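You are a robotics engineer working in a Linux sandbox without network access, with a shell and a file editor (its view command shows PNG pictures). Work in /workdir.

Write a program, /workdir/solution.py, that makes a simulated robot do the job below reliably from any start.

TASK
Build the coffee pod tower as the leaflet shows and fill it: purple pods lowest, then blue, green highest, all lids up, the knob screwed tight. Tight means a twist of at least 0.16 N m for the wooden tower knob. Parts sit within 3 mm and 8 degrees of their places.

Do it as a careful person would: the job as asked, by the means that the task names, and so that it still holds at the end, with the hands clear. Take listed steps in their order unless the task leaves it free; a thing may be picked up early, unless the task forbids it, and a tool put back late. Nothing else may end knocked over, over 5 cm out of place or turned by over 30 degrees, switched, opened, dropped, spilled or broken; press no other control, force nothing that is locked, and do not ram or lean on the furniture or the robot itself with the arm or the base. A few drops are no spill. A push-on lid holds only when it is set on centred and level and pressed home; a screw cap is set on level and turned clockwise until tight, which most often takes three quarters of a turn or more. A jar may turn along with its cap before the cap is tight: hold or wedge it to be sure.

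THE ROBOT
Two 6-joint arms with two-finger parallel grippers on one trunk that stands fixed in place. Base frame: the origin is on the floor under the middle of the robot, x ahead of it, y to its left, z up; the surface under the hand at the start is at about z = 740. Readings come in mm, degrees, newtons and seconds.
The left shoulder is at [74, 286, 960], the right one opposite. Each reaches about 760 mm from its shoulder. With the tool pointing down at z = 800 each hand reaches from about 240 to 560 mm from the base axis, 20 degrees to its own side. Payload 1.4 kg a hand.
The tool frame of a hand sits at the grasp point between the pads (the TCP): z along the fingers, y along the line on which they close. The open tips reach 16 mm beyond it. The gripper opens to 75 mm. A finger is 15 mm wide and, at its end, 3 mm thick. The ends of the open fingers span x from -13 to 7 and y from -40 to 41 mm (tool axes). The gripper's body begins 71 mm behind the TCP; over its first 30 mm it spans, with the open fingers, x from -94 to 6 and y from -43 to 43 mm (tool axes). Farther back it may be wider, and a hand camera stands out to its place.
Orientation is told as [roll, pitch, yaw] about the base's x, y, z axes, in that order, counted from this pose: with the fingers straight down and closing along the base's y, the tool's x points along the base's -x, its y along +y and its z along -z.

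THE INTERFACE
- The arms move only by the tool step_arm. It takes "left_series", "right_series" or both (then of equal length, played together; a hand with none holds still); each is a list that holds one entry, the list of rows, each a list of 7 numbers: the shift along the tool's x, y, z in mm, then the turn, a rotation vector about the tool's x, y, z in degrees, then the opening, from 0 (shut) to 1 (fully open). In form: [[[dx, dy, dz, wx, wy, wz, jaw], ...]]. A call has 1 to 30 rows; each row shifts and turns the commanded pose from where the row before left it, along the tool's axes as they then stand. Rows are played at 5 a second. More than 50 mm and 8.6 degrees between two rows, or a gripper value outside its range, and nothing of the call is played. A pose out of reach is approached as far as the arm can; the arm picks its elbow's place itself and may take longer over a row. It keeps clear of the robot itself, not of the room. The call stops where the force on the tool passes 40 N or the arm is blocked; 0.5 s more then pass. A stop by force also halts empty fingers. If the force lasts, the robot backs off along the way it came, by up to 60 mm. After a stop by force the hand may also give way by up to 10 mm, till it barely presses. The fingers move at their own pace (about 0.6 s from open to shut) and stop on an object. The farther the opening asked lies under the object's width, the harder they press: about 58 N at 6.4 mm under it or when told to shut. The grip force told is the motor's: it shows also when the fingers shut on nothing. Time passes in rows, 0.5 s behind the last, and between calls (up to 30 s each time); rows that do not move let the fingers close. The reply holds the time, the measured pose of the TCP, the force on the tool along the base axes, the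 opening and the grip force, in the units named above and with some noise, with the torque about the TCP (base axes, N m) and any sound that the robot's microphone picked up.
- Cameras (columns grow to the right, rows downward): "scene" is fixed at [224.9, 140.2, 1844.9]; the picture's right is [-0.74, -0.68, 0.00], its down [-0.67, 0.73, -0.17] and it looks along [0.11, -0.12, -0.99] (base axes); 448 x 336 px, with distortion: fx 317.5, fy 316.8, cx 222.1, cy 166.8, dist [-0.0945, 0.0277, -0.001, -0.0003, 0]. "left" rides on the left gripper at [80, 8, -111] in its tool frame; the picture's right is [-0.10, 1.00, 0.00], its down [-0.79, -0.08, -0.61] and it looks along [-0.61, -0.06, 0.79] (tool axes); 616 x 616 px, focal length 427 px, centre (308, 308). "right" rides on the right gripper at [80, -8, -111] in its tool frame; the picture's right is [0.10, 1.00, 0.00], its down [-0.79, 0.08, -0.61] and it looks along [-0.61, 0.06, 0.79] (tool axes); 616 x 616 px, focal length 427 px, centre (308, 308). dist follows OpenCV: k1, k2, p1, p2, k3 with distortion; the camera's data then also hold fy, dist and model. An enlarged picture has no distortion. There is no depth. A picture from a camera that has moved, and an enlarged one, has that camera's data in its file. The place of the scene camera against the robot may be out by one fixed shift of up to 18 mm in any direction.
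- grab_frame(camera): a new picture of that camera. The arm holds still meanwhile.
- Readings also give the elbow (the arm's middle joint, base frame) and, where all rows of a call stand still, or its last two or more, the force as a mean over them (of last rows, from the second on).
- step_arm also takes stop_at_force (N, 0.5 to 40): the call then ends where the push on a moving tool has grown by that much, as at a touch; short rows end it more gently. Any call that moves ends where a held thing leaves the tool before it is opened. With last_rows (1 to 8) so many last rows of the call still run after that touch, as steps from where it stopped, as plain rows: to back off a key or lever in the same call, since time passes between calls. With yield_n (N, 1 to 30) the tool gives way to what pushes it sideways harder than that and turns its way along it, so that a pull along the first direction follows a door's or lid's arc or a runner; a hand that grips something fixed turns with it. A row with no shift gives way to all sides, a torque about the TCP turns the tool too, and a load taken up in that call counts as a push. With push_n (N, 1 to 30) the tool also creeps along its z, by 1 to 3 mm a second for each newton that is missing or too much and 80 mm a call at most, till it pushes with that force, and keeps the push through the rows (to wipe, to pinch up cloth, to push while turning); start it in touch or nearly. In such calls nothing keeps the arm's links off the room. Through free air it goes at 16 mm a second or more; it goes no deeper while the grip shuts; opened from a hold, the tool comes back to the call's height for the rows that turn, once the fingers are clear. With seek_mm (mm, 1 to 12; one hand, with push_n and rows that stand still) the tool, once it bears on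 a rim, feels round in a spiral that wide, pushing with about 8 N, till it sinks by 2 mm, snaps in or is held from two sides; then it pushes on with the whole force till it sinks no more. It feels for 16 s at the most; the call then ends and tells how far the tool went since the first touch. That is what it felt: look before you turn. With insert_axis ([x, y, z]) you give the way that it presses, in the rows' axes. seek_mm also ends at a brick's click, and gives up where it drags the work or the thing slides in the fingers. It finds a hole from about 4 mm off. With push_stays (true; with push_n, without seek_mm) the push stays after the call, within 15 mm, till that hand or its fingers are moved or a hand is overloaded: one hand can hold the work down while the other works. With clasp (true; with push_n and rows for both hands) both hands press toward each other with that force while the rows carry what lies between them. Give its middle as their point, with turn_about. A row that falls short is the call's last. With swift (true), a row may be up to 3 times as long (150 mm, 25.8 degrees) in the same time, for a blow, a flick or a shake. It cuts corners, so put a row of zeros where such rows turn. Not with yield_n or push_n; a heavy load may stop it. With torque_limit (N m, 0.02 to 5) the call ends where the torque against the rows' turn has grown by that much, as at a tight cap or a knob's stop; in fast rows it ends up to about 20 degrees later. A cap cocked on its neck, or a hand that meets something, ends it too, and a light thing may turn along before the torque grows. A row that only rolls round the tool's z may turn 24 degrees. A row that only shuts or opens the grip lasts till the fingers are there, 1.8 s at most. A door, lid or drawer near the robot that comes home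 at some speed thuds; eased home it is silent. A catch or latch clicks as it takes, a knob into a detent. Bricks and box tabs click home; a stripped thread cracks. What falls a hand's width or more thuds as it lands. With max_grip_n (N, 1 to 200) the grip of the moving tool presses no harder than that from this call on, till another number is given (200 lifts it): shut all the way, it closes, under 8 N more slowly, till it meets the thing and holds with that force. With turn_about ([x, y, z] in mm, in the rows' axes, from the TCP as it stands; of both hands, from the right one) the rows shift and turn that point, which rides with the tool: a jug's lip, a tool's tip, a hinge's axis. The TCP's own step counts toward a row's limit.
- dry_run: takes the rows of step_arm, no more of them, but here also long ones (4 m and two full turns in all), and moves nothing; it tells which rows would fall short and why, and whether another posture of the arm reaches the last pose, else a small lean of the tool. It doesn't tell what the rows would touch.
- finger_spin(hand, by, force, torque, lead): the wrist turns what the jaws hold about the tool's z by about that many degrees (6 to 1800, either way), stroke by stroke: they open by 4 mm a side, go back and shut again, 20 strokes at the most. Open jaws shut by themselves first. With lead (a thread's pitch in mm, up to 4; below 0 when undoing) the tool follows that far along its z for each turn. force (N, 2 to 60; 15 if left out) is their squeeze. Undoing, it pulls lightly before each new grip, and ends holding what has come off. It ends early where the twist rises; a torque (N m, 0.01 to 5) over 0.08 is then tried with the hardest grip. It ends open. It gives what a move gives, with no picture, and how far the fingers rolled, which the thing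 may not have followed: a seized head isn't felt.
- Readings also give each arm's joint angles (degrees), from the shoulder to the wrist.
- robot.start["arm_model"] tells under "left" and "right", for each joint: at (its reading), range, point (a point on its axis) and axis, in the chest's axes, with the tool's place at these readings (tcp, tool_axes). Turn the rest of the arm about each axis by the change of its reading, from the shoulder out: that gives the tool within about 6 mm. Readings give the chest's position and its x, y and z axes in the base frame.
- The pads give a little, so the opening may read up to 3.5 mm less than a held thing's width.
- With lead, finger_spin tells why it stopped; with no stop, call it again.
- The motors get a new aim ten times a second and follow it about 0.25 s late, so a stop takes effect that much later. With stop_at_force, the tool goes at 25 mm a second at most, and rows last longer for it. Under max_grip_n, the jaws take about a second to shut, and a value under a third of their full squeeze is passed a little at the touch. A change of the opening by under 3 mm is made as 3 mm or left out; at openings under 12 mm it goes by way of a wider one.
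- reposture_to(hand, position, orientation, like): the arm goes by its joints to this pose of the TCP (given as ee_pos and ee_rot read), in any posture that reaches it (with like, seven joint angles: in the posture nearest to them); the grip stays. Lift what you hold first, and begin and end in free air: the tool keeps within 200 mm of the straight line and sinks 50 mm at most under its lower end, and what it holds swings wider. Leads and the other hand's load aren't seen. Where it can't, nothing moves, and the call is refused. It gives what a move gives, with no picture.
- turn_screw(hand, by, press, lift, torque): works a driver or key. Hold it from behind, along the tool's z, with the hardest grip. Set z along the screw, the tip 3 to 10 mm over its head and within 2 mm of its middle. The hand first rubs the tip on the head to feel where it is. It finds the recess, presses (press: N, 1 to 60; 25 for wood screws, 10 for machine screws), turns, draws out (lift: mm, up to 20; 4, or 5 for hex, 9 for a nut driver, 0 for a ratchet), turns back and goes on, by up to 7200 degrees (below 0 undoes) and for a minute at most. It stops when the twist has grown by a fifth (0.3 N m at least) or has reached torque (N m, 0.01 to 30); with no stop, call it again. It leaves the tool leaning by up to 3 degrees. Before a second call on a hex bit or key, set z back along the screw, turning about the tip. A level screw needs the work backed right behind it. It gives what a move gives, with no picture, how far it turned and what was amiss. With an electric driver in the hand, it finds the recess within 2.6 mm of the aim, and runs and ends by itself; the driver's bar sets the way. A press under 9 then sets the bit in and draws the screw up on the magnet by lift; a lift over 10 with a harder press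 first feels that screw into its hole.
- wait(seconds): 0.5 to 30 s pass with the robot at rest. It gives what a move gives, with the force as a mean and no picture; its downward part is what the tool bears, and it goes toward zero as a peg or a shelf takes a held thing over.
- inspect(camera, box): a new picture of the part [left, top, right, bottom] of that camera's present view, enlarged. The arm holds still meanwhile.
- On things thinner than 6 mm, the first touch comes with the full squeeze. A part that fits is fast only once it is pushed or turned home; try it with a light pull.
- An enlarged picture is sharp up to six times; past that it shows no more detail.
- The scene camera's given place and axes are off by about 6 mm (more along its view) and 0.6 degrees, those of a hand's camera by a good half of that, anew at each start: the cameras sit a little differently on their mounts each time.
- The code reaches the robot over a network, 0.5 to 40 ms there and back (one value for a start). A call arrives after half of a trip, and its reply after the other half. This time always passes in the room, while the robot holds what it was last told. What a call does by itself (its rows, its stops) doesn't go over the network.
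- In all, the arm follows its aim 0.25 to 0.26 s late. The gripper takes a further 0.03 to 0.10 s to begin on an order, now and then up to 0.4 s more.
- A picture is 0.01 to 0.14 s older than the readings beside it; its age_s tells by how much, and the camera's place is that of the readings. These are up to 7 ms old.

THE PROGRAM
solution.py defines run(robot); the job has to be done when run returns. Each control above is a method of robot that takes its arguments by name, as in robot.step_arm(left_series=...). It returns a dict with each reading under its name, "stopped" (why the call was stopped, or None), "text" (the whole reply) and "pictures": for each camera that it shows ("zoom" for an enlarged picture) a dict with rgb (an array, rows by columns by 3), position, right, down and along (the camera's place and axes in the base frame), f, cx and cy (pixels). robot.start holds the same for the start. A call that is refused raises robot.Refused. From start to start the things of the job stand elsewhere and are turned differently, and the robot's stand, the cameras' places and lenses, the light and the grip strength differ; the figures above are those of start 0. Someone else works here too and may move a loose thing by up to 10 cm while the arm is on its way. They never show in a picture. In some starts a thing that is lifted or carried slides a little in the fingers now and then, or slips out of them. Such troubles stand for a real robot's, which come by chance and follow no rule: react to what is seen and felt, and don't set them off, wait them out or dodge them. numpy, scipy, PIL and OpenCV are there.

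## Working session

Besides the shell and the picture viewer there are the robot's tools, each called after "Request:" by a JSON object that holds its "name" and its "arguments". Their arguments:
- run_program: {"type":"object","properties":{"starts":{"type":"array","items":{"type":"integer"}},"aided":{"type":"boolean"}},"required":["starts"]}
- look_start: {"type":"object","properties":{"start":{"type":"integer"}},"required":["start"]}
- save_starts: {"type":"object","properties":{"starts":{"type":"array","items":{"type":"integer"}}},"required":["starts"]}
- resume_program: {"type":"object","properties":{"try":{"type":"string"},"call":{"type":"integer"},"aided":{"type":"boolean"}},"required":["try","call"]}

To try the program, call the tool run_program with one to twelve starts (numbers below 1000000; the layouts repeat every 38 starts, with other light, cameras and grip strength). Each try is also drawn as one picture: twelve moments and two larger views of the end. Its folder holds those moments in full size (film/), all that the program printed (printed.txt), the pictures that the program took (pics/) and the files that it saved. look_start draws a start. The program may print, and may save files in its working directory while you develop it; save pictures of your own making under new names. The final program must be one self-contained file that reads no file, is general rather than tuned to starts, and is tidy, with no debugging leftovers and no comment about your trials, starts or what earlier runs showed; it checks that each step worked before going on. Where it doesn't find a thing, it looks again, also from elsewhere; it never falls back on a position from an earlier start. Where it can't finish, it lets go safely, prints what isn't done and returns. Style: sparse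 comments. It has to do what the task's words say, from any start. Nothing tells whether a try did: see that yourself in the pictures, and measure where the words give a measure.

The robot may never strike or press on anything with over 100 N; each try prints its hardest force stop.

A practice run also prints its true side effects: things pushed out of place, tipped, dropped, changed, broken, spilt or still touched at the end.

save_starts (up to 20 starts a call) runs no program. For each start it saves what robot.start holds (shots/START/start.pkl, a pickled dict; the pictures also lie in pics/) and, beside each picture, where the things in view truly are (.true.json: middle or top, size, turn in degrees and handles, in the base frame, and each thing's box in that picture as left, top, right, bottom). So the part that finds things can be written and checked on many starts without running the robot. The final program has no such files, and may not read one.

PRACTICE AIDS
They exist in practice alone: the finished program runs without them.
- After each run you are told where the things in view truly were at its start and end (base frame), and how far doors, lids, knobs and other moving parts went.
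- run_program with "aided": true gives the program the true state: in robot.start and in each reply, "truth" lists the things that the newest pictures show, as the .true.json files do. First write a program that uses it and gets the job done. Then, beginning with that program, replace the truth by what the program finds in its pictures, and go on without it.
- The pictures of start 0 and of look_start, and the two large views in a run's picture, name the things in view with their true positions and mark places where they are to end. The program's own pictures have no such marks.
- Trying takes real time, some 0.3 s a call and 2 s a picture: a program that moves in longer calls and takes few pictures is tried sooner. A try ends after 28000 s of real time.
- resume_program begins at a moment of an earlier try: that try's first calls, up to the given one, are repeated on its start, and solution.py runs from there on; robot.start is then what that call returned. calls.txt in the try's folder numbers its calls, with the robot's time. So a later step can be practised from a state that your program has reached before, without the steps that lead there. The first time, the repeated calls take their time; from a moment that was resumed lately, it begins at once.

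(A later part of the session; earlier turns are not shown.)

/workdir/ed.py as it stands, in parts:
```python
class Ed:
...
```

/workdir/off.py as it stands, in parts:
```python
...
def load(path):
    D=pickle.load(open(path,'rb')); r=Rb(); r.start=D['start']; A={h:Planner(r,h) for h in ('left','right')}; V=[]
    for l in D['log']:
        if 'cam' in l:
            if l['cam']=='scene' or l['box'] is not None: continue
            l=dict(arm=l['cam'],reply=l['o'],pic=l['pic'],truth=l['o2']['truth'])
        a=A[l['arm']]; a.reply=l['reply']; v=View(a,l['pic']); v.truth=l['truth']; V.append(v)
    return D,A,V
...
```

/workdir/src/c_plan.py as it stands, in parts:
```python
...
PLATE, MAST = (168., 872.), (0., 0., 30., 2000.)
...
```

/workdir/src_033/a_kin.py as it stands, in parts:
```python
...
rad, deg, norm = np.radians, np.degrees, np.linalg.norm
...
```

```bash
cd /workdir && sed -n 520,900p src/f_job.py
```

```text
                    continue
            move = np.array(next(moves))
        raise Trouble(f'the {arm.load} does not go onto the square of the post')

    def thread(self, arm, z, longest):
        """Slides the load down the post to the height z; where it jams, backs off, rights it and tips it another way."""
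        for tip in [None] + TIPS:
            if tip:
                arm.load = self.gauge(self.look(arm)) or arm.load
                p, R = arm.tool()
                held = arm.load.set_in(p, R)
                R = spin(tip + deg(np.cross(held.R[:, 2], UP))) @ R
                arm.go(held.p + 8 * UP - R @ arm.load.p, R, 8)
                arm.trim(.6, tries=3)
            if arm.slide(z - arm.tool(arm.goal)[1][2] @ arm.load.p, longest) < 10:
                return
        raise Trouble(f'the {arm.load} sticks on the post')

    def lower(self, arm, target, p, R):
        """Brings the load down as far as the hand can."""
        entry, kind = self.entry(target), target.kind
        p = self.enter(arm, p + entry * UP, R, 4.5 if kind == 'knob' else 9) - entry * UP
        if kind in ('tier', 'sleeve'):
            self.square(arm, p, R, p[2] + entry - 20)
        if kind in ('tier', 'sleeve', 'washer'):
            self.thread(arm, (p + R @ arm.load.p)[2] - .5 + (kind == 'sleeve') * max(entry - 96, 0), 6 if kind == 'washer' else 12)

    def put(self, arm, targets, in_tower=False):
        """Sets the load down at one of the targets."""
        cost, stance, target = self.landing(arm, arm.load, targets, 1.2)
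        if np.isinf(cost):
            raise Trouble(f'the {target} cannot be set down')
        rise = self.entry(target) + 22
        p, R = self.exact(arm, lifted(stance, rise), target, in_tower)
        try:
            if in_tower:
                arm.shunned.append((stance, 1))
                self.doubt = True
                self.lower(arm, target, p, R)
                self.doubt = False
            else:
                arm.go(p + rise * UP, R)
                arm.sink(p - .5 * UP, R)
            self.keeps(arm)
            arm.load = None
            (self.unseen if in_tower else self.loose).append(target)
            arm.grip(GRASP[target.kind].opening)
        finally:
            now, axes = arm.tool(arm.goal)
            arm.go(at(now, p[2] + rise), axes)
            arm.trim(3, True, 3)

    def shelve(self, plan, spot):
        self.take(plan)
        self.put(plan.arm, [spot])

    def lay(self, arm):
        """Lays the load down on a free spot, as upright as the arm can."""
        opening = arm.opening() + 12
        cost, stance = self.resting(arm, arm.load, opening, self.spots(arm.load.set_in(*arm.tool()), [arm], 110))
        if np.isinf(cost):
            raise Trouble(f'the {arm.load} cannot be laid down')
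        self.move(arm, lifted(stance, HOVER))
        arm.trim(1.5, True, 3)
        self.keeps(arm)
        arm.sink(*pose(lifted(stance, -1)))
        self.unseen.append(arm.load.set_in(*arm.tool()))
        arm.load = None
        arm.grip(opening)
        arm.go(*pose(lifted(stance, HOVER)))

    def stand_up(self, thing):
        """Picks a fallen part up to be laid down afresh; where it's hemmed in, moves a neighbour away first."""
        plan = self.plan(thing)
        if plan.arm:
            return self.take(plan)
        near = [other for other in self.loose if other.kind != 'foot' and not other.fallen() and apart(other.p, thing.p) < other.radius + 110]
        self.shelve(*self.relay(sorted(near, key=lambda other: apart(other.p, thing.p))))

    def perch(self, view, target):
        """The part as it shows at or over its place in the tower."""
        shift = 0 if target.kind == 'tier' else self.align(view)
        for dz in np.arange(6 * (target.kind == 'knob'), self.entry(target), 6):
            fitted, seen, share = view.follow(target.moved(target.p + shift + dz * UP), PLACED[target.kind])
            if seen > .3 and share > .55:
                return fitted.moved(fitted.p - shift)

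    def confirm(self, target):
        """Whether the part shows at its place; it's then mapped as a part of the tower, or as loose if it sits wrongly."""
        arm, kind, wrong = (self.out or self.arms)[0], target.kind, []
        for wish in [None] * (kind in ('pod', 'washer', 'knob')) + [(0, -10, 220), (45, -10, 220), (-45, -10, 220)]:
            view = self.look(arm, target.point(target.height), *wish) if wish else self.look(arm)
            if not (fitted := self.perch(view, target)):
                continue
            # A picture tells least about the distance along its line of sight.
            off, sight = fitted.p - target.p, (target.p - view.p) / norm(target.p - view.p)
            sure = off - .6 * (off @ sight) * sight
            if kind == 'tier' and abs(off[2]) < 4:
                self.shift_tower(target, fitted)
                target.p, target.R = at(fitted.p, target.p[2]), turn(2, rad(bearing(fitted.R[:, 0])))
            elif (np.abs([norm(sure[:2]), sure[2], fitted.lean()]) < SEATED[kind]).all():
                target.p = target.p + at(sure, 0) * (kind == 'pod')
            else:
                wrong.append(fitted)
                if len(wrong) < 2:
                    continue
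                break
            self.tower.append(target)
            self.doubt |= kind == 'sleeve'
            return True
        if wrong:
            self.loose.append(wrong[-1] if kind == 'pod' else wrong[-1].moved(at(target.p, wrong[-1].p[2])))
            raise Trouble(f'the {target} sits wrongly')
        return False

    def trace(self, thing):
        """Finds an unseen part: at its place in the tower, or else anywhere."""
        name = str(thing)
        if self.missing()[name]:
            places = self.places(name) if self.tower and name == self.due()[0] else []
            if not any(self.confirm(place) for place in places if apart(place.p, thing.p) < 40):
                if self.doubt:
                    return self.locate()
                self.hunt(thing)
        self.unseen.remove(thing)

    # The foot

    def at_post(self, p, twist=0., back=0., tilt=-40.):
        yaw = bearing(p - self.left.base) + twist
        return np.array([*at(p - back * heading(yaw), TIP - 57), yaw, tilt])

    def reach_post(self, foot):
        arm, planned = self.left, foot.p
        arm.grip(44, 200)
        self.move(arm, self.at_post(foot.p, 0, 70, -25))
        self.refresh(self.look(arm), foot)
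        if apart(planned, foot.p) > 8:
            raise Trouble('the foot has been moved')
        arm.go(*pose(self.at_post(foot.p, 0, 30)), 12)
        arm.trim(2, True, 3)
        arm.go(*pose(self.at_post(foot.p)), 12)
        arm.trim(.8)

    def leave_post(self, p):
        self.left.grip(44)
        self.left.go(*pose(self.at_post(p)), 12)
        self.left.go(*pose(self.at_post(p, 0, 70, -25)), 14)

    def carry_foot(self, foot):
        """Takes the foot by its post and sets it down where both arms can work at it."""
        arm = self.left
        self.reach_post(foot)
        try:
            if not POST - 1.5 < arm.grip(0, 200) < 1.5 * POST:
                raise Trouble('the post is not between the fingers')
            start = pose(self.at_post(foot.p))
            arm.go(start[0] + 35 * UP, start[1], 8)
            arm.trim(6, True, 4)
            for p in np.linspace(foot.p, self.site, int(apart(foot.p, self.site) / 45) + 2)[1:]:
                arm.steer(*arm.tool(arm.goal), .5)
                arm.go(*pose(lifted(self.at_post(p), 35)), 10)
            lag = arm.lag
            # The arm may count as blocked when the foot lands.
            with suppress(Trouble):
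                for part in np.linspace(.8, 0, 5):
                    arm.lag = lag * min(2 * part, 1)
                    arm.go(*pose(lifted(self.at_post(self.site), max(70 * part - 35, 0))), 3)
        finally:
            foot.p = at(arm.tool()[0], TABLE)
            self.leave_post(foot.p)

    def feel_post(self, foot):
        """Tells by the post's width in four directions how its faces are turned."""
        arm, yaws, widths = self.left, [], []
        self.reach_post(foot)
        for twist in (-33, -11, 11, 33):
            arm.go(*pose(self.at_post(foot.p, twist)), 14)
            arm.trim(.8)
            widths.append(arm.grip(0, 15))
            yaws.append(bearing(arm.tool()[1][:, 1]))
            arm.grip(30)
        self.leave_post(foot.p)
        angles = np.arange(0, 90, .25)
        misses = POST * np.abs(heading(np.array(yaws) - angles[:, None])).sum(-1) - widths
        best = misses.std(1).argmin()
        if np.abs(misses[best]).max() > 1.2:
            raise Trouble('the post does not feel square')
        foot.R = turn(2, rad(angles[best]))

    def choose_site(self):
        points = self.ground.points.reshape(-1, 3)
        room = self.ground.room(points)
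        good = (self.ground.outside(points) > 0) & (room > 82) & (apart(points, self.left.base) > 300)
        if not good.any():
            raise Trouble('there is no room for the tower')
        self.site = at(points[good][np.argmin(np.abs(points[good, 0] - SITE) - self.ground.rim(points[good]))], TABLE)

    # The steps

    def set_foot(self):
        foot = self.foot()
        self.refresh(self.look(self.left, foot.point(10), 0, -10, 260), foot)
        strays = [thing for thing in self.loose if thing is not foot and self.hinders(thing.p, thing)]
        if strays:
            self.shelve(*self.relay(strays))
        elif apart(foot.p, self.site) > 14:
            self.carry_foot(foot)
        else:
            self.feel_post(foot)
            self.refresh(self.look(self.left), foot)
            foot.p = self.site = at(foot.p, TABLE)
            self.loose.remove(foot)
            self.tower.append(foot)

    def add(self, name):
        targets = self.places(name)
        things = [thing for thing in self.loose if str(thing) == name]
        if not things:
            return self.hunt(targets[0])
        things = [thing for thing in things if thing.p[2] > TABLE + 12] or things
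        plan = min((self.plan(thing, targets) for thing in things), key=lambda plan: plan.cost + apart(plan.thing.p, self.site) / 150)
        if not plan.arm or self.misses > 1:
            self.misses = 0
            return self.shelve(*self.relay(sorted(things, key=lambda thing: apart(thing.p, self.site)), targets))
        self.take(plan)
        self.put(plan.arm, targets, True)

    def stroke(self, arm, way):
        """Turns the knob along the way, and where it gets stiff, on degree by degree; tells whether it withstood the twist."""
        with suppress(Trouble):
            arm.play(arm.solve(*pose(way)), torque_limit=.2)
            return False
        p, R = arm.tool(arm.goal)
        for angle in range(1, 21):
            arm.play([arm.solve(p, turn(2, -rad(angle)) @ R)], rest=1)
            if arm.twist() > TIGHT:
                return True
        return False

    def tighten(self):
        """Turns the knob clockwise, stroke by stroke, till it is down and twice withstands the twist."""
        arm, knob = self.left, next(thing for thing in self.tower if thing.kind == 'knob')
        twists = np.linspace(60, -60, 31)
        arcs = np.array([stances(knob.point(23), (1, 0, 0), bearing(knob.p - arm.base) + twists, tilt) for tilt in (-10, -15, -20, -25, -30)])
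        reach = np.minimum(arm.reach(lifted(arcs, 12)), arm.reach(lifted(arcs, 32)) + 2) > 4
        k = np.argmax(reach.sum(1))
        arc = arcs[k][reach[k]]
        if len(arc) < 8:
            raise Trouble('the knob is out of reach')
        arm.grip(50, 200)
        self.move(arm, lifted(arc[0], 32))
        height, firm = 7., 0
        for _ in range(40):
            arm.trim(1.2, True, 4)
            view = self.look(arm)
            shift = self.align(view, knob)
            fitted, _, share = view.follow(knob.moved(knob.p + shift + height * UP), (1, 1, 2, 1, 1, .01), painted=False)
            if share > .5:
                height = np.clip(fitted.p[2] - knob.p[2] - shift[2], 0, 9)
            self.tight = firm >= 2 and height < 3
            if self.tight or firm > 4:
                break
            way = arc + [*shift + (height - 4) * UP, 0, 0]
            arm.sink(*pose(way[0]))
            arm.trim()
            try:
                if abs(arm.grip(0, 200) - GRASP['knob'].width) > 3:
                    self.doubt = True
                    raise Trouble('the knob is not between the fingers')
                firm = firm + 1 if self.stroke(arm, lifted(way[1:], arm.stance()[2] - way[0, 2] - 2)) else 0
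            finally:
                arm.grip(50)
            done = np.abs(wrap(way[:, 3] - arm.stance()[3])).argmin()
            arm.play(arm.solve(*pose(lifted(way[:done + 1:2][::-1], 4))))
        arm.go(*pose(lifted(arc[0], 32)))
        self.doubt = True
        if not self.tight:
            self.patience -= PATIENCE / 3
            raise Trouble('the knob does not go down and get tight')

    def locate(self):
        """Finds the tower again where it may have been pushed, and looks whether its top pods are still there."""
        top = self.top()
        if top[0].kind == 'foot':
            self.loose, self.tower, self.doubt = self.loose + self.tower, [], False
            return
        for wishes in ((0, -10, 240), (40, -10, 290), (-40, -10, 350)):
            view = self.look(self.left, top[0].point(20), *wishes)
            view.things, best, least = [], None, .5
            for p in [top[0].p] + view.spot('disc', top[0].p[2], top[0].p, 130)[:2]:
                for yaw in (0, 10, -10, 20, -20, 30, -30, 40, -40):
                    if least < .7:
                        group = [thing.seen_from(top[0].p, np.eye(3)).set_in(p, turn(2, rad(yaw))) for thing in top]
                        view.things = view.fit(group, (5, 5, .5, .05, .05, 5), (9, 5, 3, 2))
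                        seen, share = np.transpose([view.match(thing) for thing in view.things])
                        if seen @ share > least * seen.sum():
                            best, least = view.things, seen @ share / seen.sum()
            if best:
                view.things = best
                self.shift_tower(top[0], best[0])
                for thing, fitted in zip(top, best):
                    _, seen, share = view.follow(fitted, CLOSE[thing.kind])
                    if thing.kind == 'pod' and seen > .4 and share < .5:
                        self.tower.remove(thing)
                        self.unseen.append(thing)
                return
        raise Trouble('the tower is not to be found')

    def shift_tower(self, part, fitted):
        """Moves the whole tower on the map so that this part of it stands as fitted."""
        p, R = at(part.p, 0), turn(2, rad(wrap(bearing(fitted.R[:, 0]) - bearing(part.R[:, 0]), 90)))
        for thing in self.tower:
            thing.take_pose(thing.seen_from(p, np.eye(3)).set_in(at(fitted.p, 0), R))
        self.site, self.doubt = self.tower[0].p, False

    def step(self):
        loaded = [arm for arm in self.arms if self.holds(arm)]
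        fallen = [thing for thing in self.loose if thing.fallen()]
        if loaded:
            self.lay(loaded[0])
        elif self.unseen:
            self.trace(self.unseen[-1])
        elif self.doubt:
            self.locate()
        elif fallen:
            self.stand_up(fallen[0])
        elif not self.tower:
            self.set_foot()
        elif self.due():
            self.add(self.due()[0])
        else:
            self.tighten()

    def build(self):
        height = 0
        while self.due() or self.doubt or not self.tight:
            if len(self.tower) > height:
                height, self.patience, self.left.shunned, self.right.shunned = len(self.tower), PATIENCE, [], []
            self.patience -= 1
            if self.patience < 0:
                raise Trouble('it gets no further')
            try:
                self.step()
            except (Trouble, self.robot.Refused) as trouble:
                print(f'Trying again: {trouble}')

    def work(self):
        self.explore()
        self.choose_site()
        self.build()

    def let_go(self, arm):
        """Lays the load down, or else lowers it till something bears it."""
        with suppress(Trouble):
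            self.lay(arm)
        if self.holds(arm):
            p, R = arm.tool(arm.goal)
            with suppress(Trouble):
                arm.sink(at(p, TABLE), R)
            arm.load = None
            arm.grip(arm.opening() + 12)
            arm.go(p, R)

    def withdraw(self):
        for arm in list(self.out):
            with suppress(Trouble, self.robot.Refused):
                if self.holds(arm):
                    self.let_go(arm)
                self.park(arm)


def run(robot):
    job = Job(robot)
    try:
        job.work()
    except Exception as reason:
        print(f'Not finished ({reason}). Still to do: {", ".join(job.due() + ["the last look" if job.tight else "tightening the knob"])}')
    job.withdraw()
```

```bash
cd /workdir && cat src/a_kin.py src/b_arm.py; cat t7.py t5.py; cat src/dbg.py
```

```text
from collections import Counter, namedtuple
from contextlib import suppress
from itertools import cycle

import cv2
import numpy as np
from scipy.optimize import least_squares
from scipy.sparse.csgraph import dijkstra
from scipy.spatial.transform import Rotation as Rot

rad, deg, norm = np.radians, np.degrees, np.linalg.norm
UP = np.array([0., 0., 1.])
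DOWN = np.diag([-1., 1., -1.])
LOW, HIGH = rad([-140, -88, -60, -178, -88, -118]), rad([140, 118, 85, -2, 88, 118])
UPPER, FORE, BEND, LINK = 264., np.hypot(245, 60), np.arctan2(245, 60), 74.
HAND = np.array([-44., 0., -166.3])


def turn(axis, angle):
    angle = np.asarray(angle, float)
    i, j = (axis + 1) % 3, (axis + 2) % 3
    R = np.zeros(angle.shape + (3, 3))
    R[..., axis, axis] = 1
    R[..., i, i] = R[..., j, j] = np.cos(angle)
    R[..., j, i] = np.sin(angle)
    R[..., i, j] = -np.sin(angle)
    return R


def spin(vector):
    return Rot.from_rotvec(vector, degrees=True).as_matrix()


def unspin(R):
    return Rot.from_matrix(R).as_rotvec(degrees=True)


def aim(yaw, tilt=0.):
    """Tool axes with a level closing line; a negative tilt points the fingers outward."""
    return turn(2, rad(yaw)) @ turn(1, rad(tilt)) @ DOWN


def heading(angle):
    angle = rad(angle)[..., None]
    return np.cos(angle) * [1, 0, 0] + np.sin(angle) * [0, 1, 0]


def bearing(v):
    return deg(np.arctan2(v[..., 1], v[..., 0]))


def wrap(angle, period=360.):
    return (angle + period / 2) % period - period / 2


def at(p, z):
    return np.array([p[0], p[1], z], float)


def apart(a, b):
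    return norm(np.asarray(a)[..., :2] - np.asarray(b)[..., :2], axis=-1)


def forward(base, q):
    """Tool pose, the points of joints 2 to 5 and the wrist's axes."""
    a, b, c, d, e, g = np.moveaxis(q, -1, 0)
    out = heading(deg(a))

    def lean(t):
        return np.sin(t)[..., None] * out + np.cos(t)[..., None] * UP

    shoulder = base + 20 * out
    elbow = shoulder + UPPER * lean(b)
    knuckle = elbow + FORE * lean(b + c + BEND)
    wrist = knuckle - LINK * lean(b + c + d)
    W = turn(2, a) @ turn(1, b + c + d) @ turn(0, e)
    R = W @ turn(2, g)
    return wrist + R @ HAND, R @ DOWN, np.stack([shoulder, elbow, knuckle, wrist], -2), W


def inverse(base, p, R):
    R = R @ DOWN
    w = p - R @ HAND - base
    a = np.arctan2(w[..., 1], w[..., 0])
    M = turn(2, -a) @ R
    s = np.arctan2(M[..., 0, 2], M[..., 2, 2])
    e = -np.arcsin(np.clip(M[..., 1, 2], -1, 1))
    g = np.arctan2(M[..., 1, 0], M[..., 1, 1])
    r = np.hypot(w[..., 0], w[..., 1]) - 20 + LINK * np.sin(s)
    z = w[..., 2] + LINK * np.cos(s)
    with np.errstate(invalid='ignore'):
        k = np.arccos((r * r + z * z - UPPER ** 2 - FORE ** 2) / (2 * UPPER * FORE))
    b = np.arctan2(r, z) - np.arctan2(FORE * np.sin(k), UPPER + FORE * np.cos(k))
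    return np.stack([a, b, k - BEND, s - b - k + BEND, e, g], -1)


def slack(q):
    """Degrees left to the nearest joint limit."""
    return np.nan_to_num(deg(np.minimum(q - LOW, HIGH - q)).min(-1), nan=-99.)


class Trouble(Exception):
    pass


class Arm:
    # Joint offsets, base shift, base tilt, camera shift, camera turn, sag of joints 2 to 5.
    PRIOR = np.array([0] * 6 + [3.5, 0, -2, 0, -1, 0] + [0] * 6 + [.16, -.18, 1.15, 1.4])
    SPREAD = np.array([1.5, 1.5, 1.5, 1.5, 4, 4, 4, 5, 4, .5, .8, .3, 3, 3, 3, .4, .4, .4, .1, .1, .25, .4])

    def __init__(self, robot, name):
        self.robot, self.name, self.reply = robot, name, robot.start
        points = robot.start['arm_model'][name]['point']
        self.base = np.array(robot.start['chest position']) + [points[0][0], points[0][1], points[1][2]]
        self.side = np.sign(self.base[1])
        self.x = self.PRIOR.copy()
        self.sent = self.read()
        self.goal = self.joints()
        picture, (p, R) = robot.start['pictures'][name], self.sent
        axes = np.array([picture[key] for key in ('right', 'down', 'along')]).T
        self.mount = R.T @ (picture['position'] - p), spin(unspin(R.T @ axes))
        self.jaw = 1.
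        self.lag = np.zeros(6)
        self.load = None
        self.fitted = self.adrift = False

    def read(self):
        R = Rot.from_euler('xyz', self.reply[self.name + '_ee_rot'], degrees=True).as_matrix() @ DOWN
        return np.array(self.reply[self.name + '_ee_pos'], float), R

    def joints(self):
        return inverse(self.base, *self.read())

    def opening(self):
        return self.reply[self.name + '_opening']

    def force(self):
        return np.array(self.reply[self.name + '_force'])

    def twist(self):
        return self.reply[self.name + '_ft_torque'][2]

    def bend(self, q, x):
        """True minus read joint angles."""
        p, R, points, W = forward(self.base, q + rad(x[:6]))
        lever = (p + R @ [-35, 0, -120])[..., None, :] - points
        pitch = heading(deg(q[..., 0]) + 90)
        axes = np.stack([pitch, pitch, pitch, W[..., 0]], -2)
        moment = (np.cross(lever, -UP) * axes).sum(-1) / 100
        extra = np.zeros(q.shape)
        extra[..., 1:5] = moment * x[18:22]
        return rad(x[:6] + extra)

    def tool(self, q=None, x=None):
        """Where the tool truly is at the read joint angles q."""
        q = self.joints() if q is None else q
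        x = self.x if x is None else x
        p, R = forward(self.base, q + self.bend(q, x))[:2]
        B = spin(x[9:12])
        return (p - self.base) @ B.T + self.base + x[6:9], B @ R

    def solve(self, p, R):
        B = spin(self.x[9:12])
        q = inverse(self.base, (p - self.base - self.x[6:9]) @ B + self.base, B.T @ R)
        return q - self.bend(q - rad(self.x[:6]), self.x)

    def lens(self, x=None):
        """The camera's place and axes in the tool's frame."""
        x = self.x if x is None else x
        return self.mount[0] + x[12:15], spin(x[15:18]) @ self.mount[1]

    def eye(self, q=None, x=None):
        (p, R), (shift, axes) = self.tool(q, x), self.lens(x)
        return p + R @ shift, R @ axes

    def play(self, path, rest=0, **options):
        """Sends the arm through the joint angles in path."""
        rows, (p0, R0) = [], self.sent
        for q in path:
            if slack(q) < 0:
                raise Trouble('a pose is out of reach')
            p, R = forward(self.base, q + self.lag)[:2]
            shift, twist = p - p0, unspin(R0.T @ R)
            n = int(max(norm(shift) / 48, norm(twist) / 8.4)) + 1
            for k in range(n):
                rows.append([*((R0 @ spin(twist * k / n)).T @ shift / n).tolist(), *(twist / n).tolist(), self.jaw])
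            p0, R0 = p, R
        rows += [[0.] * 6 + [self.jaw]] * rest
        for k in range(0, len(rows), 30):
            self.reply = self.robot.step_arm(**{self.name + '_series': [rows[k:k + 30]]}, **options)
            why = self.reply['stopped'] or ('out of reach' in self.reply['text'] and 'out of reach')
            if why:
                self.anchor('commanded pose is now the measured' in self.reply['text'])
                raise Trouble(why)
        self.sent = p0, R0
        if len(path):
            self.goal = path[-1]

    def anchor(self, later=False):
        """Gives the arm its present pose outright, so that the commanded pose is known again."""
        self.sent, self.goal, self.lag, self.adrift = self.read(), self.joints(), np.zeros(6), later
        if later:
            return
        told = {key: self.reply[f'{self.name}_{key}'] for key in ('ee_pos', 'ee_rot', 'joint angles')}
        with suppress(self.robot.Refused):
            self.reply = self.robot.reposture_to(hand=self.name, position=told['ee_pos'], orientation=told['ee_rot'], like=told['joint angles'])

    def go(self, p, R, step=25.):
        p0, R0 = self.tool(self.goal)
        twist = unspin(R0.T @ R)
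        t = np.linspace(0, 1, int(max(norm(p - p0) / step, norm(twist) / (step / 4))) + 2)[1:, None]
        self.play(self.solve(p0 + t * (p - p0), R0 @ spin(t * twist)))

    def steer(self, p, R, gain=.55):
        """Works off part of what friction and weight leave between this pose and the readings."""
        self.lag = self.lag + gain * np.nan_to_num(self.solve(p, R) - self.joints())

    def trim(self, within=.5, height=False, tries=6):
        p, R = self.tool(self.goal)
        for _ in range(tries):
            now, axes = self.tool()
            wanted = p if height else at(p, now[2])
            if norm(wanted - now) < within and norm(unspin(R.T @ axes)) < 1.3 * within:
                break
            self.steer(wanted, R)
            self.play([self.goal])

    def sink(self, p, R, longest=20., push=7.):
        """Lowers the tool down the vertical through p till it is there or held up; returns the height left."""
        z, now, pushed, probe = self.tool(self.goal)[0][2], self.tool()[0], 0., False
        while now[2] - p[2] > .8 and (pushed < push or probe):
            step = np.clip((now[2] - p[2]) / 2.5, 2.5, 4 if probe else longest)
            self.steer(at(p, now[2]), R, .5 if pushed < 2 else .1)
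            z -= step
            self.go(at(p, z), R, 8)
            before, now = now, self.tool()[0]
            gone = before[2] - now[2]
            pushed = 0 if probe and gone > .55 * step else max(pushed + .82 * step - gone, 0)
            # Friction alone can swallow part of a long step; a short one tells.
            probe = pushed > 2 and step > 5
            if pushed > 2 and self.force()[2] > 15:
                break
        if pushed > 2:
            self.go(at(p, z + pushed), R)
        return now[2] - p[2]

    def slide(self, z, longest):
        """Lowers a threaded load, giving way to what pushes it sideways; returns the height left."""
        (p, R), now, pushed = self.tool(self.goal), self.tool()[0], 0.
        while now[2] - z > .8 and pushed < 9:
            force = self.force()
            side = norm(force[:2])
            if side > 3.5 or force[2] > 4:
                step = 1.5
                p = p + at(force, 0) / max(2.8, side / 1.2)
            else:
                step = np.clip((now[2] - z) / 2.5, 2.5, longest if pushed < 2 else 2.5)
                self.steer(at(p, now[2]), R, .3)
            p = p - step * UP
            self.go(p, R, 8)
            before, now = now, self.tool()[0]
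            pushed = max(pushed + .82 * step - (before - now)[2], 0)
        if pushed > 2:
            self.go(p + pushed * UP, R)
        return now[2] - z

    def grip(self, width, force=None):
        self.jaw = float(np.clip(width / 75., 0, 1))
        for _ in range(4):
            before = self.opening()
            self.play([], rest=2, **({} if force is None else {'max_grip_n': force}))
            if abs(self.opening() - before) < .4 or abs(self.opening() - width) < 2:
                break
        return self.opening()
from vw import *
J=job('036_start28',43)
print(J.loose and [(str(t),t.p) for t in J.loose], J.ground.trays)
t=[t for t in J.loose if t.kind=='washer'][0]
arm=J.left
for grasp,o in grips(t):
    reach=np.minimum(arm.reach(o),arm.reach(lifted(o,50)))
    room=np.min([arm.room(lifted(o,dz),J.solids(t),grasp.opening) for dz in (0,25,50)],0)
    room2=np.min([arm.room(lifted(o,dz),[],grasp.opening) for dz in (0,25,50)],0)
    p,R=pose(o); tips = np.array([p + R @ [x, y * (grasp.opening / 2 + 2), 16] for x in (-5, 7) for y in np.linspace(-1, 1, 9)])
    rim=J.ground.rim(tips).min(0)
    print(o[0,4],[(int(a),int(b),int(c),int(d),int(e)) for a,b,c,d,e in zip(o[:,3],reach,room,room2,rim) if b>0 and d>-25])
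from vw import *
import re
def show(p): return f'{p.cost:.1f} {p.arm and p.arm.name} {p.thing} {p.thing.p} {p.arm and p.arm.polar(p.stance)}'
for run in sys.argv[1:]:
    d=glob.glob(f'runs/{run}*')[0]; ST=pickle.load(open(d+'/log.pkl','rb'))[1]; done=set()
    for k,st in enumerate(ST):
        if not st['tower'] or st['unseen'] or any(st['loads']) or st['step'] in done: continue
        J=job(run,k)
        if not J.due() or J.due()[0] not in ('sleeve','washer','knob'): continue
        done.add(st['step']); name=J.due()[0]; targets=J.places(name); things=[t for t in J.loose if str(t)==name]
        if not things: continue
        t0=time.time(); plan=min((J.plan(t,targets) for t in things),key=lambda p:p.cost)
        if plan.arm: print(run,k,'direct',show(plan),round(time.time()-t0,1))
        else:
            try: plan,spot=J.relay(sorted(things,key=lambda t:apart(t.p,J.site)),targets); print(run,k,'relay',show(plan),'->',spot.p,round(time.time()-t0,1))
            except Trouble as e: print(run,k,'FAIL',name,[t.p for t in things],round(time.time()-t0,1))


import pickle, traceback, time
np.set_printoptions(precision=1, suppress=True, linewidth=200)
NAMES = {'pod tower foot': 'foot', 'black tier': 'tier', 'chrome sleeve': 'sleeve'}
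class Spy:
    def __init__(s, r): s.r = r; s.start = r.start; s.Refused = r.Refused; s.n = 0; s.f = open('spy.txt', 'w'); s.truth = []; s.pic = None; s.t = 0
    def note(s, *a):
        s.f.write('## ' + ' '.join(map(str, a)) + '\n'); s.f.flush()
    def __getattr__(s, name):
        def call(**k):
            o = getattr(s.r, name)(**k); s.n += 1; h = 'right' if 'right_series' in k or k.get('hand') == 'right' else 'left'
            rows = k.get(h + '_series', [[]])[0]
            if name == 'grab_frame': s.truth = o.get('truth', []); s.pic = o['pictures'][k['camera']]
            t = f"{s.n} {name} {h[0]} rows {len(rows)} {np.sum(rows,0)[:6] if rows else ''} jaw {rows[-1][6] if rows else 0:.2f} { {a:b for a,b in k.items() if 'series' not in a} or '' }"
            if h + '_ee_pos' in o and name != 'grab_frame':
                s.t = o['time']; a = JOB[0].arms[h == 'right'] if JOB else None
                t += f" t {o['time']} F {o[h+'_force']} T {o[h+'_ft_torque'][2]} open {o[h+'_opening']} {o[h+'_gripper_force']} "
                if a:
                    keep = a.reply; a.reply = o; p, R = a.tool(); a.reply = keep; t += f"p {p} "
                t += str([l for l in o['text'].split('\n') if not l.startswith(('left_', 'right_', 'left joints allow', 'right joints allow', 'chest', 'time', 'stops so'))] or '')
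            s.f.write(t + '\n'); s.f.flush(); return o
        return call
JOB, LOG = [], []
def tup(t): return (t.kind, t.p.copy(), t.R.copy(), t.colour)
def show(x):
    if isinstance(x, Thing): return f'<{x} {x.p} lean {x.lean():.1f} yaw {bearing(x.R[:,0]):.1f}>'
    if isinstance(x, Plan): return f'plan({x.cost:.1f} {x.arm and x.arm.name} {show(x.thing)} {x.arm and x.arm.polar(x.stance)} {x.grasp and x.grasp[:5]})'
    if isinstance(x, Arm): return x.name
    if isinstance(x, View): return 'view'
    if isinstance(x, (list, tuple)): return '(' + ', '.join(show(y) for y in x[:6]) + ')'
    if isinstance(x, np.ndarray) and x.shape == (3, 3): return 'R'
    if isinstance(x, (float, np.floating)): return f'{x:.2f}'
    return str(x)
def trace(cls, name, enter=True):
    f = getattr(cls, name)
    def g(self, *a, **k):
        spy = JOB[0].robot
        if enter: spy.note('>', name, show(a))
        try: r = f(self, *a, **k)
        except Exception as e: spy.note('!', name, repr(e)); raise
        if r is not None: spy.note('<', name, show(r))
        return r
    setattr(cls, name, g)
for n in ('take', 'put', 'confirm', 'search', 'carry_foot', 'feel_post', 'add', 'tighten', 'exact', 'lower', 'relay', 'sight', 'enter', 'locate', 'gauge', 'square', 'thread', 'hunt', 'examine', 'lay', 'stand_up', 'perch', 'stroke'): trace(Job, n)
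trace(Job, 'align', False); trace(Arm, 'sink'); trace(Arm, 'slide')
_look = Job.look
def look(self, arm, *a):
    v = _look(self, arm, *a); spy = self.robot; k = len(LOG)
    LOG.append(dict(n=spy.n, arm=arm.name, q=v.q, opening=v.opening, x=arm.x.copy(), fitted=arm.fitted, mount=arm.mount, base=arm.base, f=spy.pic['f'], truth=spy.truth,
                    things=[tup(t) for t in v.things], tower=len(self.tower), held=bool(arm.load), fits=[]))
    v.log = LOG[-1]; cv2.imwrite(f'v{k:03d}.png', spy.pic['rgb'][..., ::-1]); spy.note('view', k, arm.polar(arm.stance())); return v
Job.look = look
_follow = View.follow
def follow(self, thing, *a, **k):
    r = _follow(self, thing, *a, **k)
    if a[0] is TUMBLED or a[0][0] == 1.5: return r
    if r[1] > 0 and hasattr(self, 'log') and self.log is LOG[-1]:
        self.log['fits'].append((tup(thing), tup(r[0]), r[1], r[2]))
        if JOB[0].site is not None and (norm(thing.point(thing.height / 2) - self.arm.tool(self.q)[0]) < 75 or thing.p[2] > TABLE + 10 or thing.kind == 'foot' or r[1] > .5 > r[2]):
            JOB[0].robot.note('   follow', show(r[0]), 'moved', r[0].p - thing.p, f'seen {r[1]:.2f} share {r[2]:.2f}')
    return r
View.follow = follow
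_tumbled = View.tumbled
def tumbled(self, model, ground):
    r = _tumbled(self, model, ground); JOB[0].robot.note('   tumbled', [(g.middle(), round(g.lean()), round(float(s), 2)) for g, s in r[:4]]); return r
View.tumbled = tumbled
_work = Job.work
def work(self):
    try: _work(self)
    except Trouble: raise
    except Exception: print(traceback.format_exc()[-900:]); raise
Job.work = work
_step = Job.step
def step(self):
    state = dict(n=self.robot.n, step=len(self.tower), loose=[tup(t) for t in self.loose], tower=[tup(t) for t in self.tower], site=self.site, ground={k: v for k, v in self.ground.__dict__.items() if k != 'points'}, rear=Planner.rear,
                 out=[a.name for a in self.out], arms=[{k: v for k, v in a.__dict__.items() if k not in ('robot', 'reply', 'load')} for a in self.arms], loads=[a.load and tup(a.load) for a in self.arms],
                 doubt=self.doubt, unseen=[tup(t) for t in self.unseen])
    STATES.append(pickle.loads(pickle.dumps(state))); self.robot.note('STATE', len(STATES) - 1, 'tower', state['step'], 'call', self.robot.n, 't', self.robot.t, 'cpu', round(time.process_time()))
    try: return _step(self)
    except Exception as e:
        print(f'[state {len(STATES) - 1} tower {len(self.tower)} call {self.robot.n} view {len(LOG)}]', end=' '); TROUBLES.append(1)
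        if not isinstance(e, Trouble): print(traceback.format_exc()[-900:])
        if len(TROUBLES) > CAP: print(e); raise RuntimeError('debug cap')
        raise
TROUBLES, CAP = [], 10
Job.step = step
STATES = []
_run = run
_init = Job.__init__
def init(self, robot):
    _init(self, robot); JOB[:] = [self]
Job.__init__ = init
def run(robot):
    spy = Spy(robot); TROUBLES.clear(); LOG.clear(); STATES.clear(); JOB.clear()
    try: _run(spy)
    except Exception: print(traceback.format_exc()[-900:])
    finally:
        pickle.dump((LOG, STATES), open('log.pkl', 'wb')); print('calls', spy.n, 'views', len(LOG), 'time', spy.t, 'cpu', round(time.process_time()), 'tower', len(JOB[0].tower))

def restore(self, robot, state):
    JOB[:] = [self]; self.robot = robot; self.arms = []
    for d in state['arms']:
        a = Planner.__new__(Planner); a.adrift = False; a.__dict__.update(d); a.robot, a.reply, a.load = robot, robot.start, None; self.arms.append(a)
    self.left, self.right = self.arms
    self.loose, self.tower, self.ghosts, self.patience = [Thing(*t) for t in state['loose']], [Thing(*t) for t in state['tower']], [], PATIENCE
    self.misses = 0
    self.site, Planner.rear, self.tries, self.rng = state['site'], state['rear'], 0, np.random.default_rng(0)
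    self.ground = Ground.__new__(Ground); self.ground.__dict__.update(state['ground']); self.out = [a for a in self.arms if a.name in state['out']]
    g = self.ground; n = np.int32((AREA[1] - AREA[0]) / 4)[::-1]
    g.points = at(AREA[0], TABLE + 2) + 4 * np.stack([*np.indices(n)[::-1], np.zeros(n)], -1)
    robot.n = state['n']
    self.doubt, self.tight, self.unseen = state.get('doubt', False), False, [Thing(*t) for t in state.get('unseen', [])]
    for a, l in zip(self.arms, state.get('loads', [None, None])): a.load = l and Thing(*l)
def resume(self): self.build()
```

```bash
cd /workdir && cat start0/pics/000_scene.json; echo; python -c "
import cv2
im=cv2.imread('start0/pics/000_scene.png'); print(im.shape)
im2=cv2.resize(im,None,fx=3,fy=3,interpolation=cv2.INTER_CUBIC); cv2.imwrite('view/m.png',im2)
"; ls shots | head -50; ls runs/036_start28 | head; ls runs/036_start28/film
```

```text
{"position": [224.9, 140.2, 1844.9], "right": [-0.7365, -0.6765, 0.0], "down": [-0.6669, 0.7261, -0.1673], "along": [0.1132, -0.1232, -0.9859], "f": 317.5, "cx": 222.1, "cy": 166.8, "fy": 316.8, "dist": [-0.0945, 0.0277, -0.001, -0.0003, 0], "model": "radial", "age_s": 0.049}
(336, 448, 3)
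0
1
10
11
12
13
14
15
16
17
18
19
2
20
21
22
23
24
25
26
27
28
29
3
30
31
32
33
34
35
36
37
4
5
6
7
8
9
calls.txt
film
film.png
log.pkl
pics
printed.txt
solution.py
spy.txt
v000.png
v001.png
00_0s.png
01_43s.png
02_86s.png
03_170s.png
04_260s.png
05_356s.png
06_489s.png
07_669s.png
08_916s.png
09_1069s.png
10_1249s.png
11_1442s.png
```

View /workdir/view/m.png

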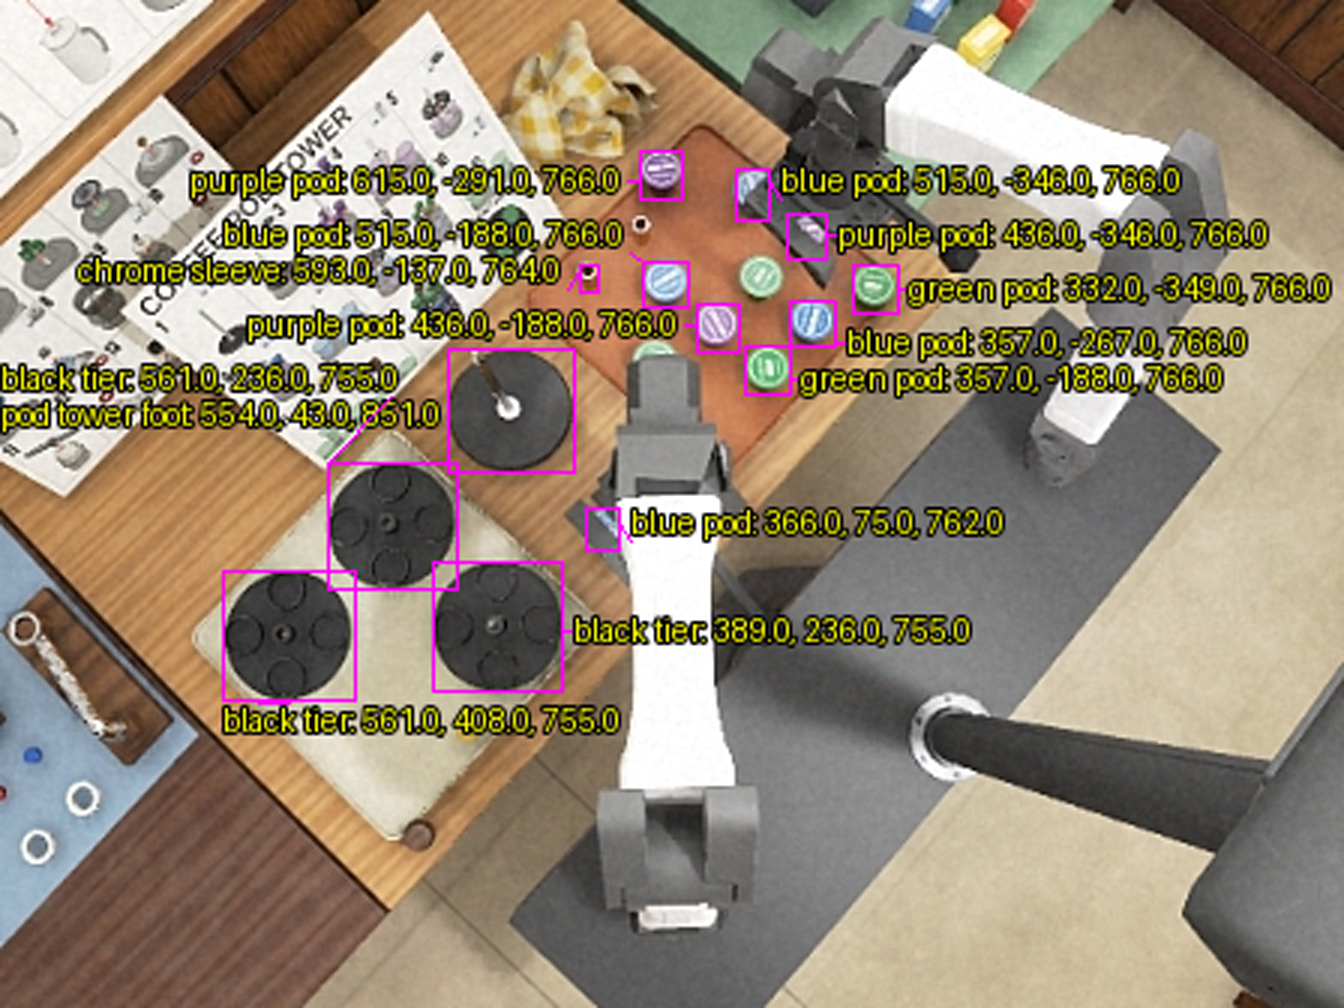

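```bash
cd /workdir && python -c "
import cv2,json,numpy as np
c=json.load(open('start0/pics/000_scene.json'))
K=np.array([[c['f'],0,c['cx']],[0,c['fy'],c['cy']],[0,0,1]])
A=np.array([c['right'],c['down'],c['along']]).T
for px in [(510,920),(1220,450),(1048,310),(950,738)]:
  u=cv2.undistortPoints((np.array([[px]],float)+.5)/3-.5,K,np.array(c['dist']))[0,0]
  d=A@np.r_[u,1]
  print(px,[ (np.array(c['position'])+d*(z-c['position'][2])/d[2]).round() for z in (840,870,900)])
"
```

```text
(510, 920) [array([165., 441., 840.]), array([167., 432., 870.]), array([169., 423., 900.])]
(1220, 450) [array([ -74., -445.,  840.]), array([ -65., -427.,  870.]), array([ -57., -410.,  900.])]
(1048, 310) [array([ 172., -438.,  840.]), array([ 174., -421.,  870.]), array([ 175., -403.,  900.])]
(950, 738) [array([-46.,   0., 840.]), array([-38.,   4., 870.]), array([-30.,   8., 900.])]
```

```bash
cd /workdir && cp -r src src_036 && cat > /tmp/e.py <<'EOF'
from ed import Ed
r=Ed('c_plan')
r("PLATE, MAST = (168., 872.), (0., 0., 30., 2000.)","PLATE, MAST = np.array([168., 440., 872.]), (0., 0., 30., 2000.)")
r("""    ahead, over = points[..., 0] - PLATE[0], points[..., 2] - PLATE[1]
    return np.where((ahead > 0) & (over > 0), np.hypot(ahead, over), np.maximum(ahead, over)).min(-1)
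""","""    out = np.where([False, True, False], np.abs(points), points) - PLATE
    return (norm(np.maximum(out, 0), axis=-1) + np.minimum(out.max(-1), 0)).min(-1)
""")
EOF
cat ed.py; cp /tmp/e.py e_tmp.py; python e_tmp.py; rm e_tmp.py; ./mk.sh src/dbg.py; OMP_NUM_THREADS=1 python t7.py; OMP_NUM_THREADS=1 python t5.py 036_start28 034_start18 034_start21
```

```text
class Ed:
    def __init__(s,f): s.f=f'/workdir/src/{f}.py'; s.s=open(s.f).read()
    def __call__(s,a,b,n=1):
        assert s.s.count(a)==n,(a,s.s.count(a)); s.s=s.s.replace(a,b); open(s.f,'w').write(s.s)
[('knob', array([236.89, 513.16, 743.01])), ('washer', array([176.28, 555.46, 743.  ]))] [(array([ 374., -108.]), array([[ 1.  , -0.05],
       [ 0.05,  1.  ]])), (array([370., 440.]), array([[ 1.  , -0.03],
       [ 0.03,  1.  ]]))]
20.0 [(-180, 26, 16, 16, 9), (-170, 15, 16, 16, 7), (-160, 3, 16, 16, 3), (-60, 11, -2, 14, -1), (-50, 22, -2, 16, -2), (-40, 33, 1, 16, -3), (-30, 43, 2, 16, 0), (-20, 49, -2, 16, 2), (-10, 45, -2, 16, 6), (0, 41, -7, 16, 10), (10, 37, -1, 16, 8), (20, 33, 5, 16, 4), (30, 31, 12, 16, 0), (40, 29, 16, 16, -2), (50, 27, 16, 16, -3), (60, 26, 16, 16, -1), (70, 26, 16, 16, -3), (80, 27, 16, 16, -2), (90, 28, 16, 16, -1), (100, 30, 16, 16, -2), (110, 33, 16, 16, -3), (120, 36, 16, 16, -2), (130, 39, 16, 16, -1), (140, 43, 16, 16, -3), (150, 48, 16, 16, -1), (160, 46, 16, 16, 1), (170, 36, 16, 16, 5)]
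10.0 [(-180, 20, 28, 28, 9), (-170, 9, 28, 28, 7), (-60, 5, 2, 15, -2), (-50, 16, 3, 28, -2), (-40, 27, 10, 28, -3), (-30, 37, 10, 28, -1), (-20, 46, 3, 28, 2), (-10, 50, 2, 28, 5), (0, 47, 2, 28, 9), (10, 45, 2, 28, 7), (20, 43, 6, 28, 3), (30, 41, 13, 28, 0), (40, 40, 18, 28, -2), (50, 39, 21, 28, -2), (60, 39, 22, 28, -1), (70, 39, 23, 28, -3), (80, 39, 27, 28, -2), (90, 40, 28, 28, -1), (100, 41, 28, 28, -2), (110, 42, 28, 28, -3), (120, 44, 28, 28, -2), (130, 46, 28, 28, -2), (140, 49, 28, 28, -3), (150, 48, 28, 28, -1), (160, 40, 28, 28, 2), (170, 30, 28, 28, 5)]
0.0 [(-180, 13, 38, 39, 10), (-170, 3, 33, 39, 7), (-50, 10, 14, 30, -1), (-40, 20, 18, 39, -3), (-30, 30, 19, 39, -1), (-20, 40, 14, 39, 1), (-10, 46, 13, 39, 5), (0, 47, 7, 39, 9), (10, 49, 6, 39, 6), (20, 51, 10, 39, 2), (30, 52, 15, 39, 0), (40, 51, 19, 39, -3), (50, 51, 21, 33, -2), (60, 51, 21, 24, -2), (70, 51, 17, 17, -3), (80, 51, 14, 14, -2), (90, 51, 13, 13, -1), (100, 51, 11, 11, -2), (110, 51, 24, 24, -3), (120, 50, 39, 39, -1), (130, 48, 39, 39, -2), (140, 46, 39, 39, -3), (150, 43, 39, 39, 0), (160, 34, 39, 39, 2), (170, 24, 39, 39, 6)]
-10.0 [(-180, 7, 33, 37, 10), (-50, 3, 24, 30, -1), (-40, 13, 29, 37, -3), (-30, 23, 29, 37, -2), (-20, 34, 24, 37, 1), (-10, 42, 21, 37, 4), (0, 42, 15, 37, 8), (10, 42, 13, 37, 6), (20, 42, 14, 37, 2), (30, 42, 17, 37, 0), (40, 42, 20, 29, -3), (50, 42, 15, 15, -2), (60, 42, 3, 3, -2), (70, 42, -3, -3, -3), (80, 42, -6, -6, -2), (90, 42, -7, -7, -1), (100, 42, 5, 5, -1), (110, 42, 24, 24, -3), (120, 42, 37, 37, -1), (130, 42, 37, 37, -2), (140, 42, 37, 37, -3), (150, 37, 37, 37, 0), (160, 27, 37, 37, 3), (170, 17, 37, 37, 6)]
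-20.0 [(-40, 6, 34, 34, -3), (-30, 16, 34, 34, -2), (-20, 27, 33, 34, 0), (-10, 38, 29, 34, 4), (0, 38, 24, 34, 8), (10, 36, 20, 34, 6), (20, 35, 19, 34, 2), (30, 33, 19, 34, 0), (40, 32, 15, 15, -3), (50, 32, -1, -1, -1), (60, 31, -15, -15, -2), (70, 31, -22, -22, -3), (80, 31, -24, -24, -2), (90, 32, -14, -14, -1), (100, 33, 5, 5, -1), (110, 34, 24, 24, -3), (120, 36, 34, 34, -1), (130, 38, 34, 34, -3), (140, 39, 34, 34, -2), (150, 31, 34, 34, 0), (160, 20, 34, 34, 3), (170, 9, 34, 34, 7)]
-30.0 [(-30, 8, 30, 30, -2), (-20, 19, 30, 30, 0), (-10, 31, 30, 30, 4), (0, 36, 30, 30, 8), (10, 32, 26, 30, 6), (20, 28, 24, 30, 2), (30, 25, 22, 27, 0), (40, 23, 5, 5, -3), (50, 21, -14, -14, -1), (90, 22, -14, -14, -1), (100, 24, 5, 5, -1), (110, 27, 21, 26, -3), (120, 30, 28, 30, -1), (130, 34, 30, 30, -3), (140, 35, 30, 30, -1), (150, 23, 30, 30, 1), (160, 12, 30, 30, 4), (170, 1, 28, 30, 8)]
-40.0 [(-30, 0, 15, 15, -2), (-20, 11, 15, 15, 1), (-10, 23, 15, 15, 4), (0, 35, 15, 15, 8), (10, 29, 15, 15, 6), (20, 23, 15, 15, 2), (30, 18, 15, 15, 0), (40, 15, -2, -2, -3), (50, 12, -22, -22, -2), (90, 14, -14, -14, -1), (100, 17, 7, 7, -1), (110, 21, 13, 15, -3), (120, 26, 15, 15, -2), (130, 32, 15, 15, -3), (140, 27, 15, 15, -1), (150, 15, 15, 15, 1), (160, 3, 15, 15, 5)]
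-46.0 [(-20, 5, 0, 0, 1), (-10, 17, 0, 0, 5), (0, 31, 0, 0, 9), (10, 27, 0, 0, 6), (20, 21, 0, 0, 2), (30, 15, 0, 0, 0), (40, 10, -5, -5, -3), (90, 9, -14, -14, -1), (100, 13, 0, 0, -1), (110, 18, 0, 0, -3), (120, 25, 0, 0, -2), (130, 32, 0, 0, -3), (140, 22, 0, 0, 0), (150, 9, 0, 0, 2)]
-52.0 [(-10, 11, -16, -16, 5), (0, 26, -16, -16, 9), (10, 27, -16, -16, 6), (20, 19, -16, -16, 3), (30, 12, -16, -16, 0), (40, 7, -16, -16, -3), (90, 5, -16, -16, -1), (100, 10, -16, -16, -1), (110, 16, -16, -16, -3), (120, 24, -16, -16, -2), (130, 32, -16, -16, -2), (140, 16, -16, -16, 0), (150, 2, -16, -16, 2)]
036_start28 14 direct 5.8 left sleeve [484.1   -5.73 743.  ] [-35.77 521.01 780.7   -4.23 -20.  ] 0.5
036_start28 27 direct 7.5 left sleeve [ 349.69 -219.03  743.  ] [-60.73 591.33 779.83 -19.27 -40.  ] 0.2
036_start28 40 direct 12.5 left sleeve [ 511.66 -135.32  743.  ] [-43.96 624.   779.83   3.96 -40.  ] 0.1
036_start28 42 direct 5.2 left washer [176.28 555.46 743.  ] [ 66.1  279.52 758.23 -66.1  -20.  ] 0.1
034_start18 16 direct 6.5 right sleeve [ 496.41 -248.3   743.02] [  6.72 436.32 779.85   3.28 -40.  ] 0.6
034_start18 31 direct 6.5 right sleeve [ 496.41 -248.3   743.02] [  6.72 436.32 779.85   3.28 -40.  ] 0.2
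034_start18 46 relay 3.5 right sleeve [ 489.04 -188.14  742.01] [ 14.6  442.51 779.94  -4.6  -10.  ] -> [242.  36. 740.] 1.3
034_start18 49 direct 8.8 left washer [206.2  498.53 743.  ] [ 53.74 246.07 758.57 -53.74 -10.  ] 0.1
034_start18 55 direct 4.1 left knob [319.12 553.18 743.01] [ 44.22 362.   768.1   35.78 -20.  ] 0.2
034_start21 18 direct 6.5 right sleeve [ 362.49 -375.31  742.98] [-13.76 308.8  779.81 -26.24 -40.  ] 0.4
034_start21 31 direct 6.5 right sleeve [ 362.49 -375.31  742.98] [-13.76 308.8  779.81 -26.24 -40.  ] 0.2
034_start21 44 relay 3.9 right sleeve [ 542.85 -334.05  743.01] [ -4.05 483.05 780.94   4.05 -10.  ] -> [298. -60. 744.] 1.1
034_start21 47 relay 9.6 left washer [275.56 411.1  743.  ] [ 26.86 245.69 758.05 -26.86  10.  ] -> [258.  20. 740.] 1.0
```

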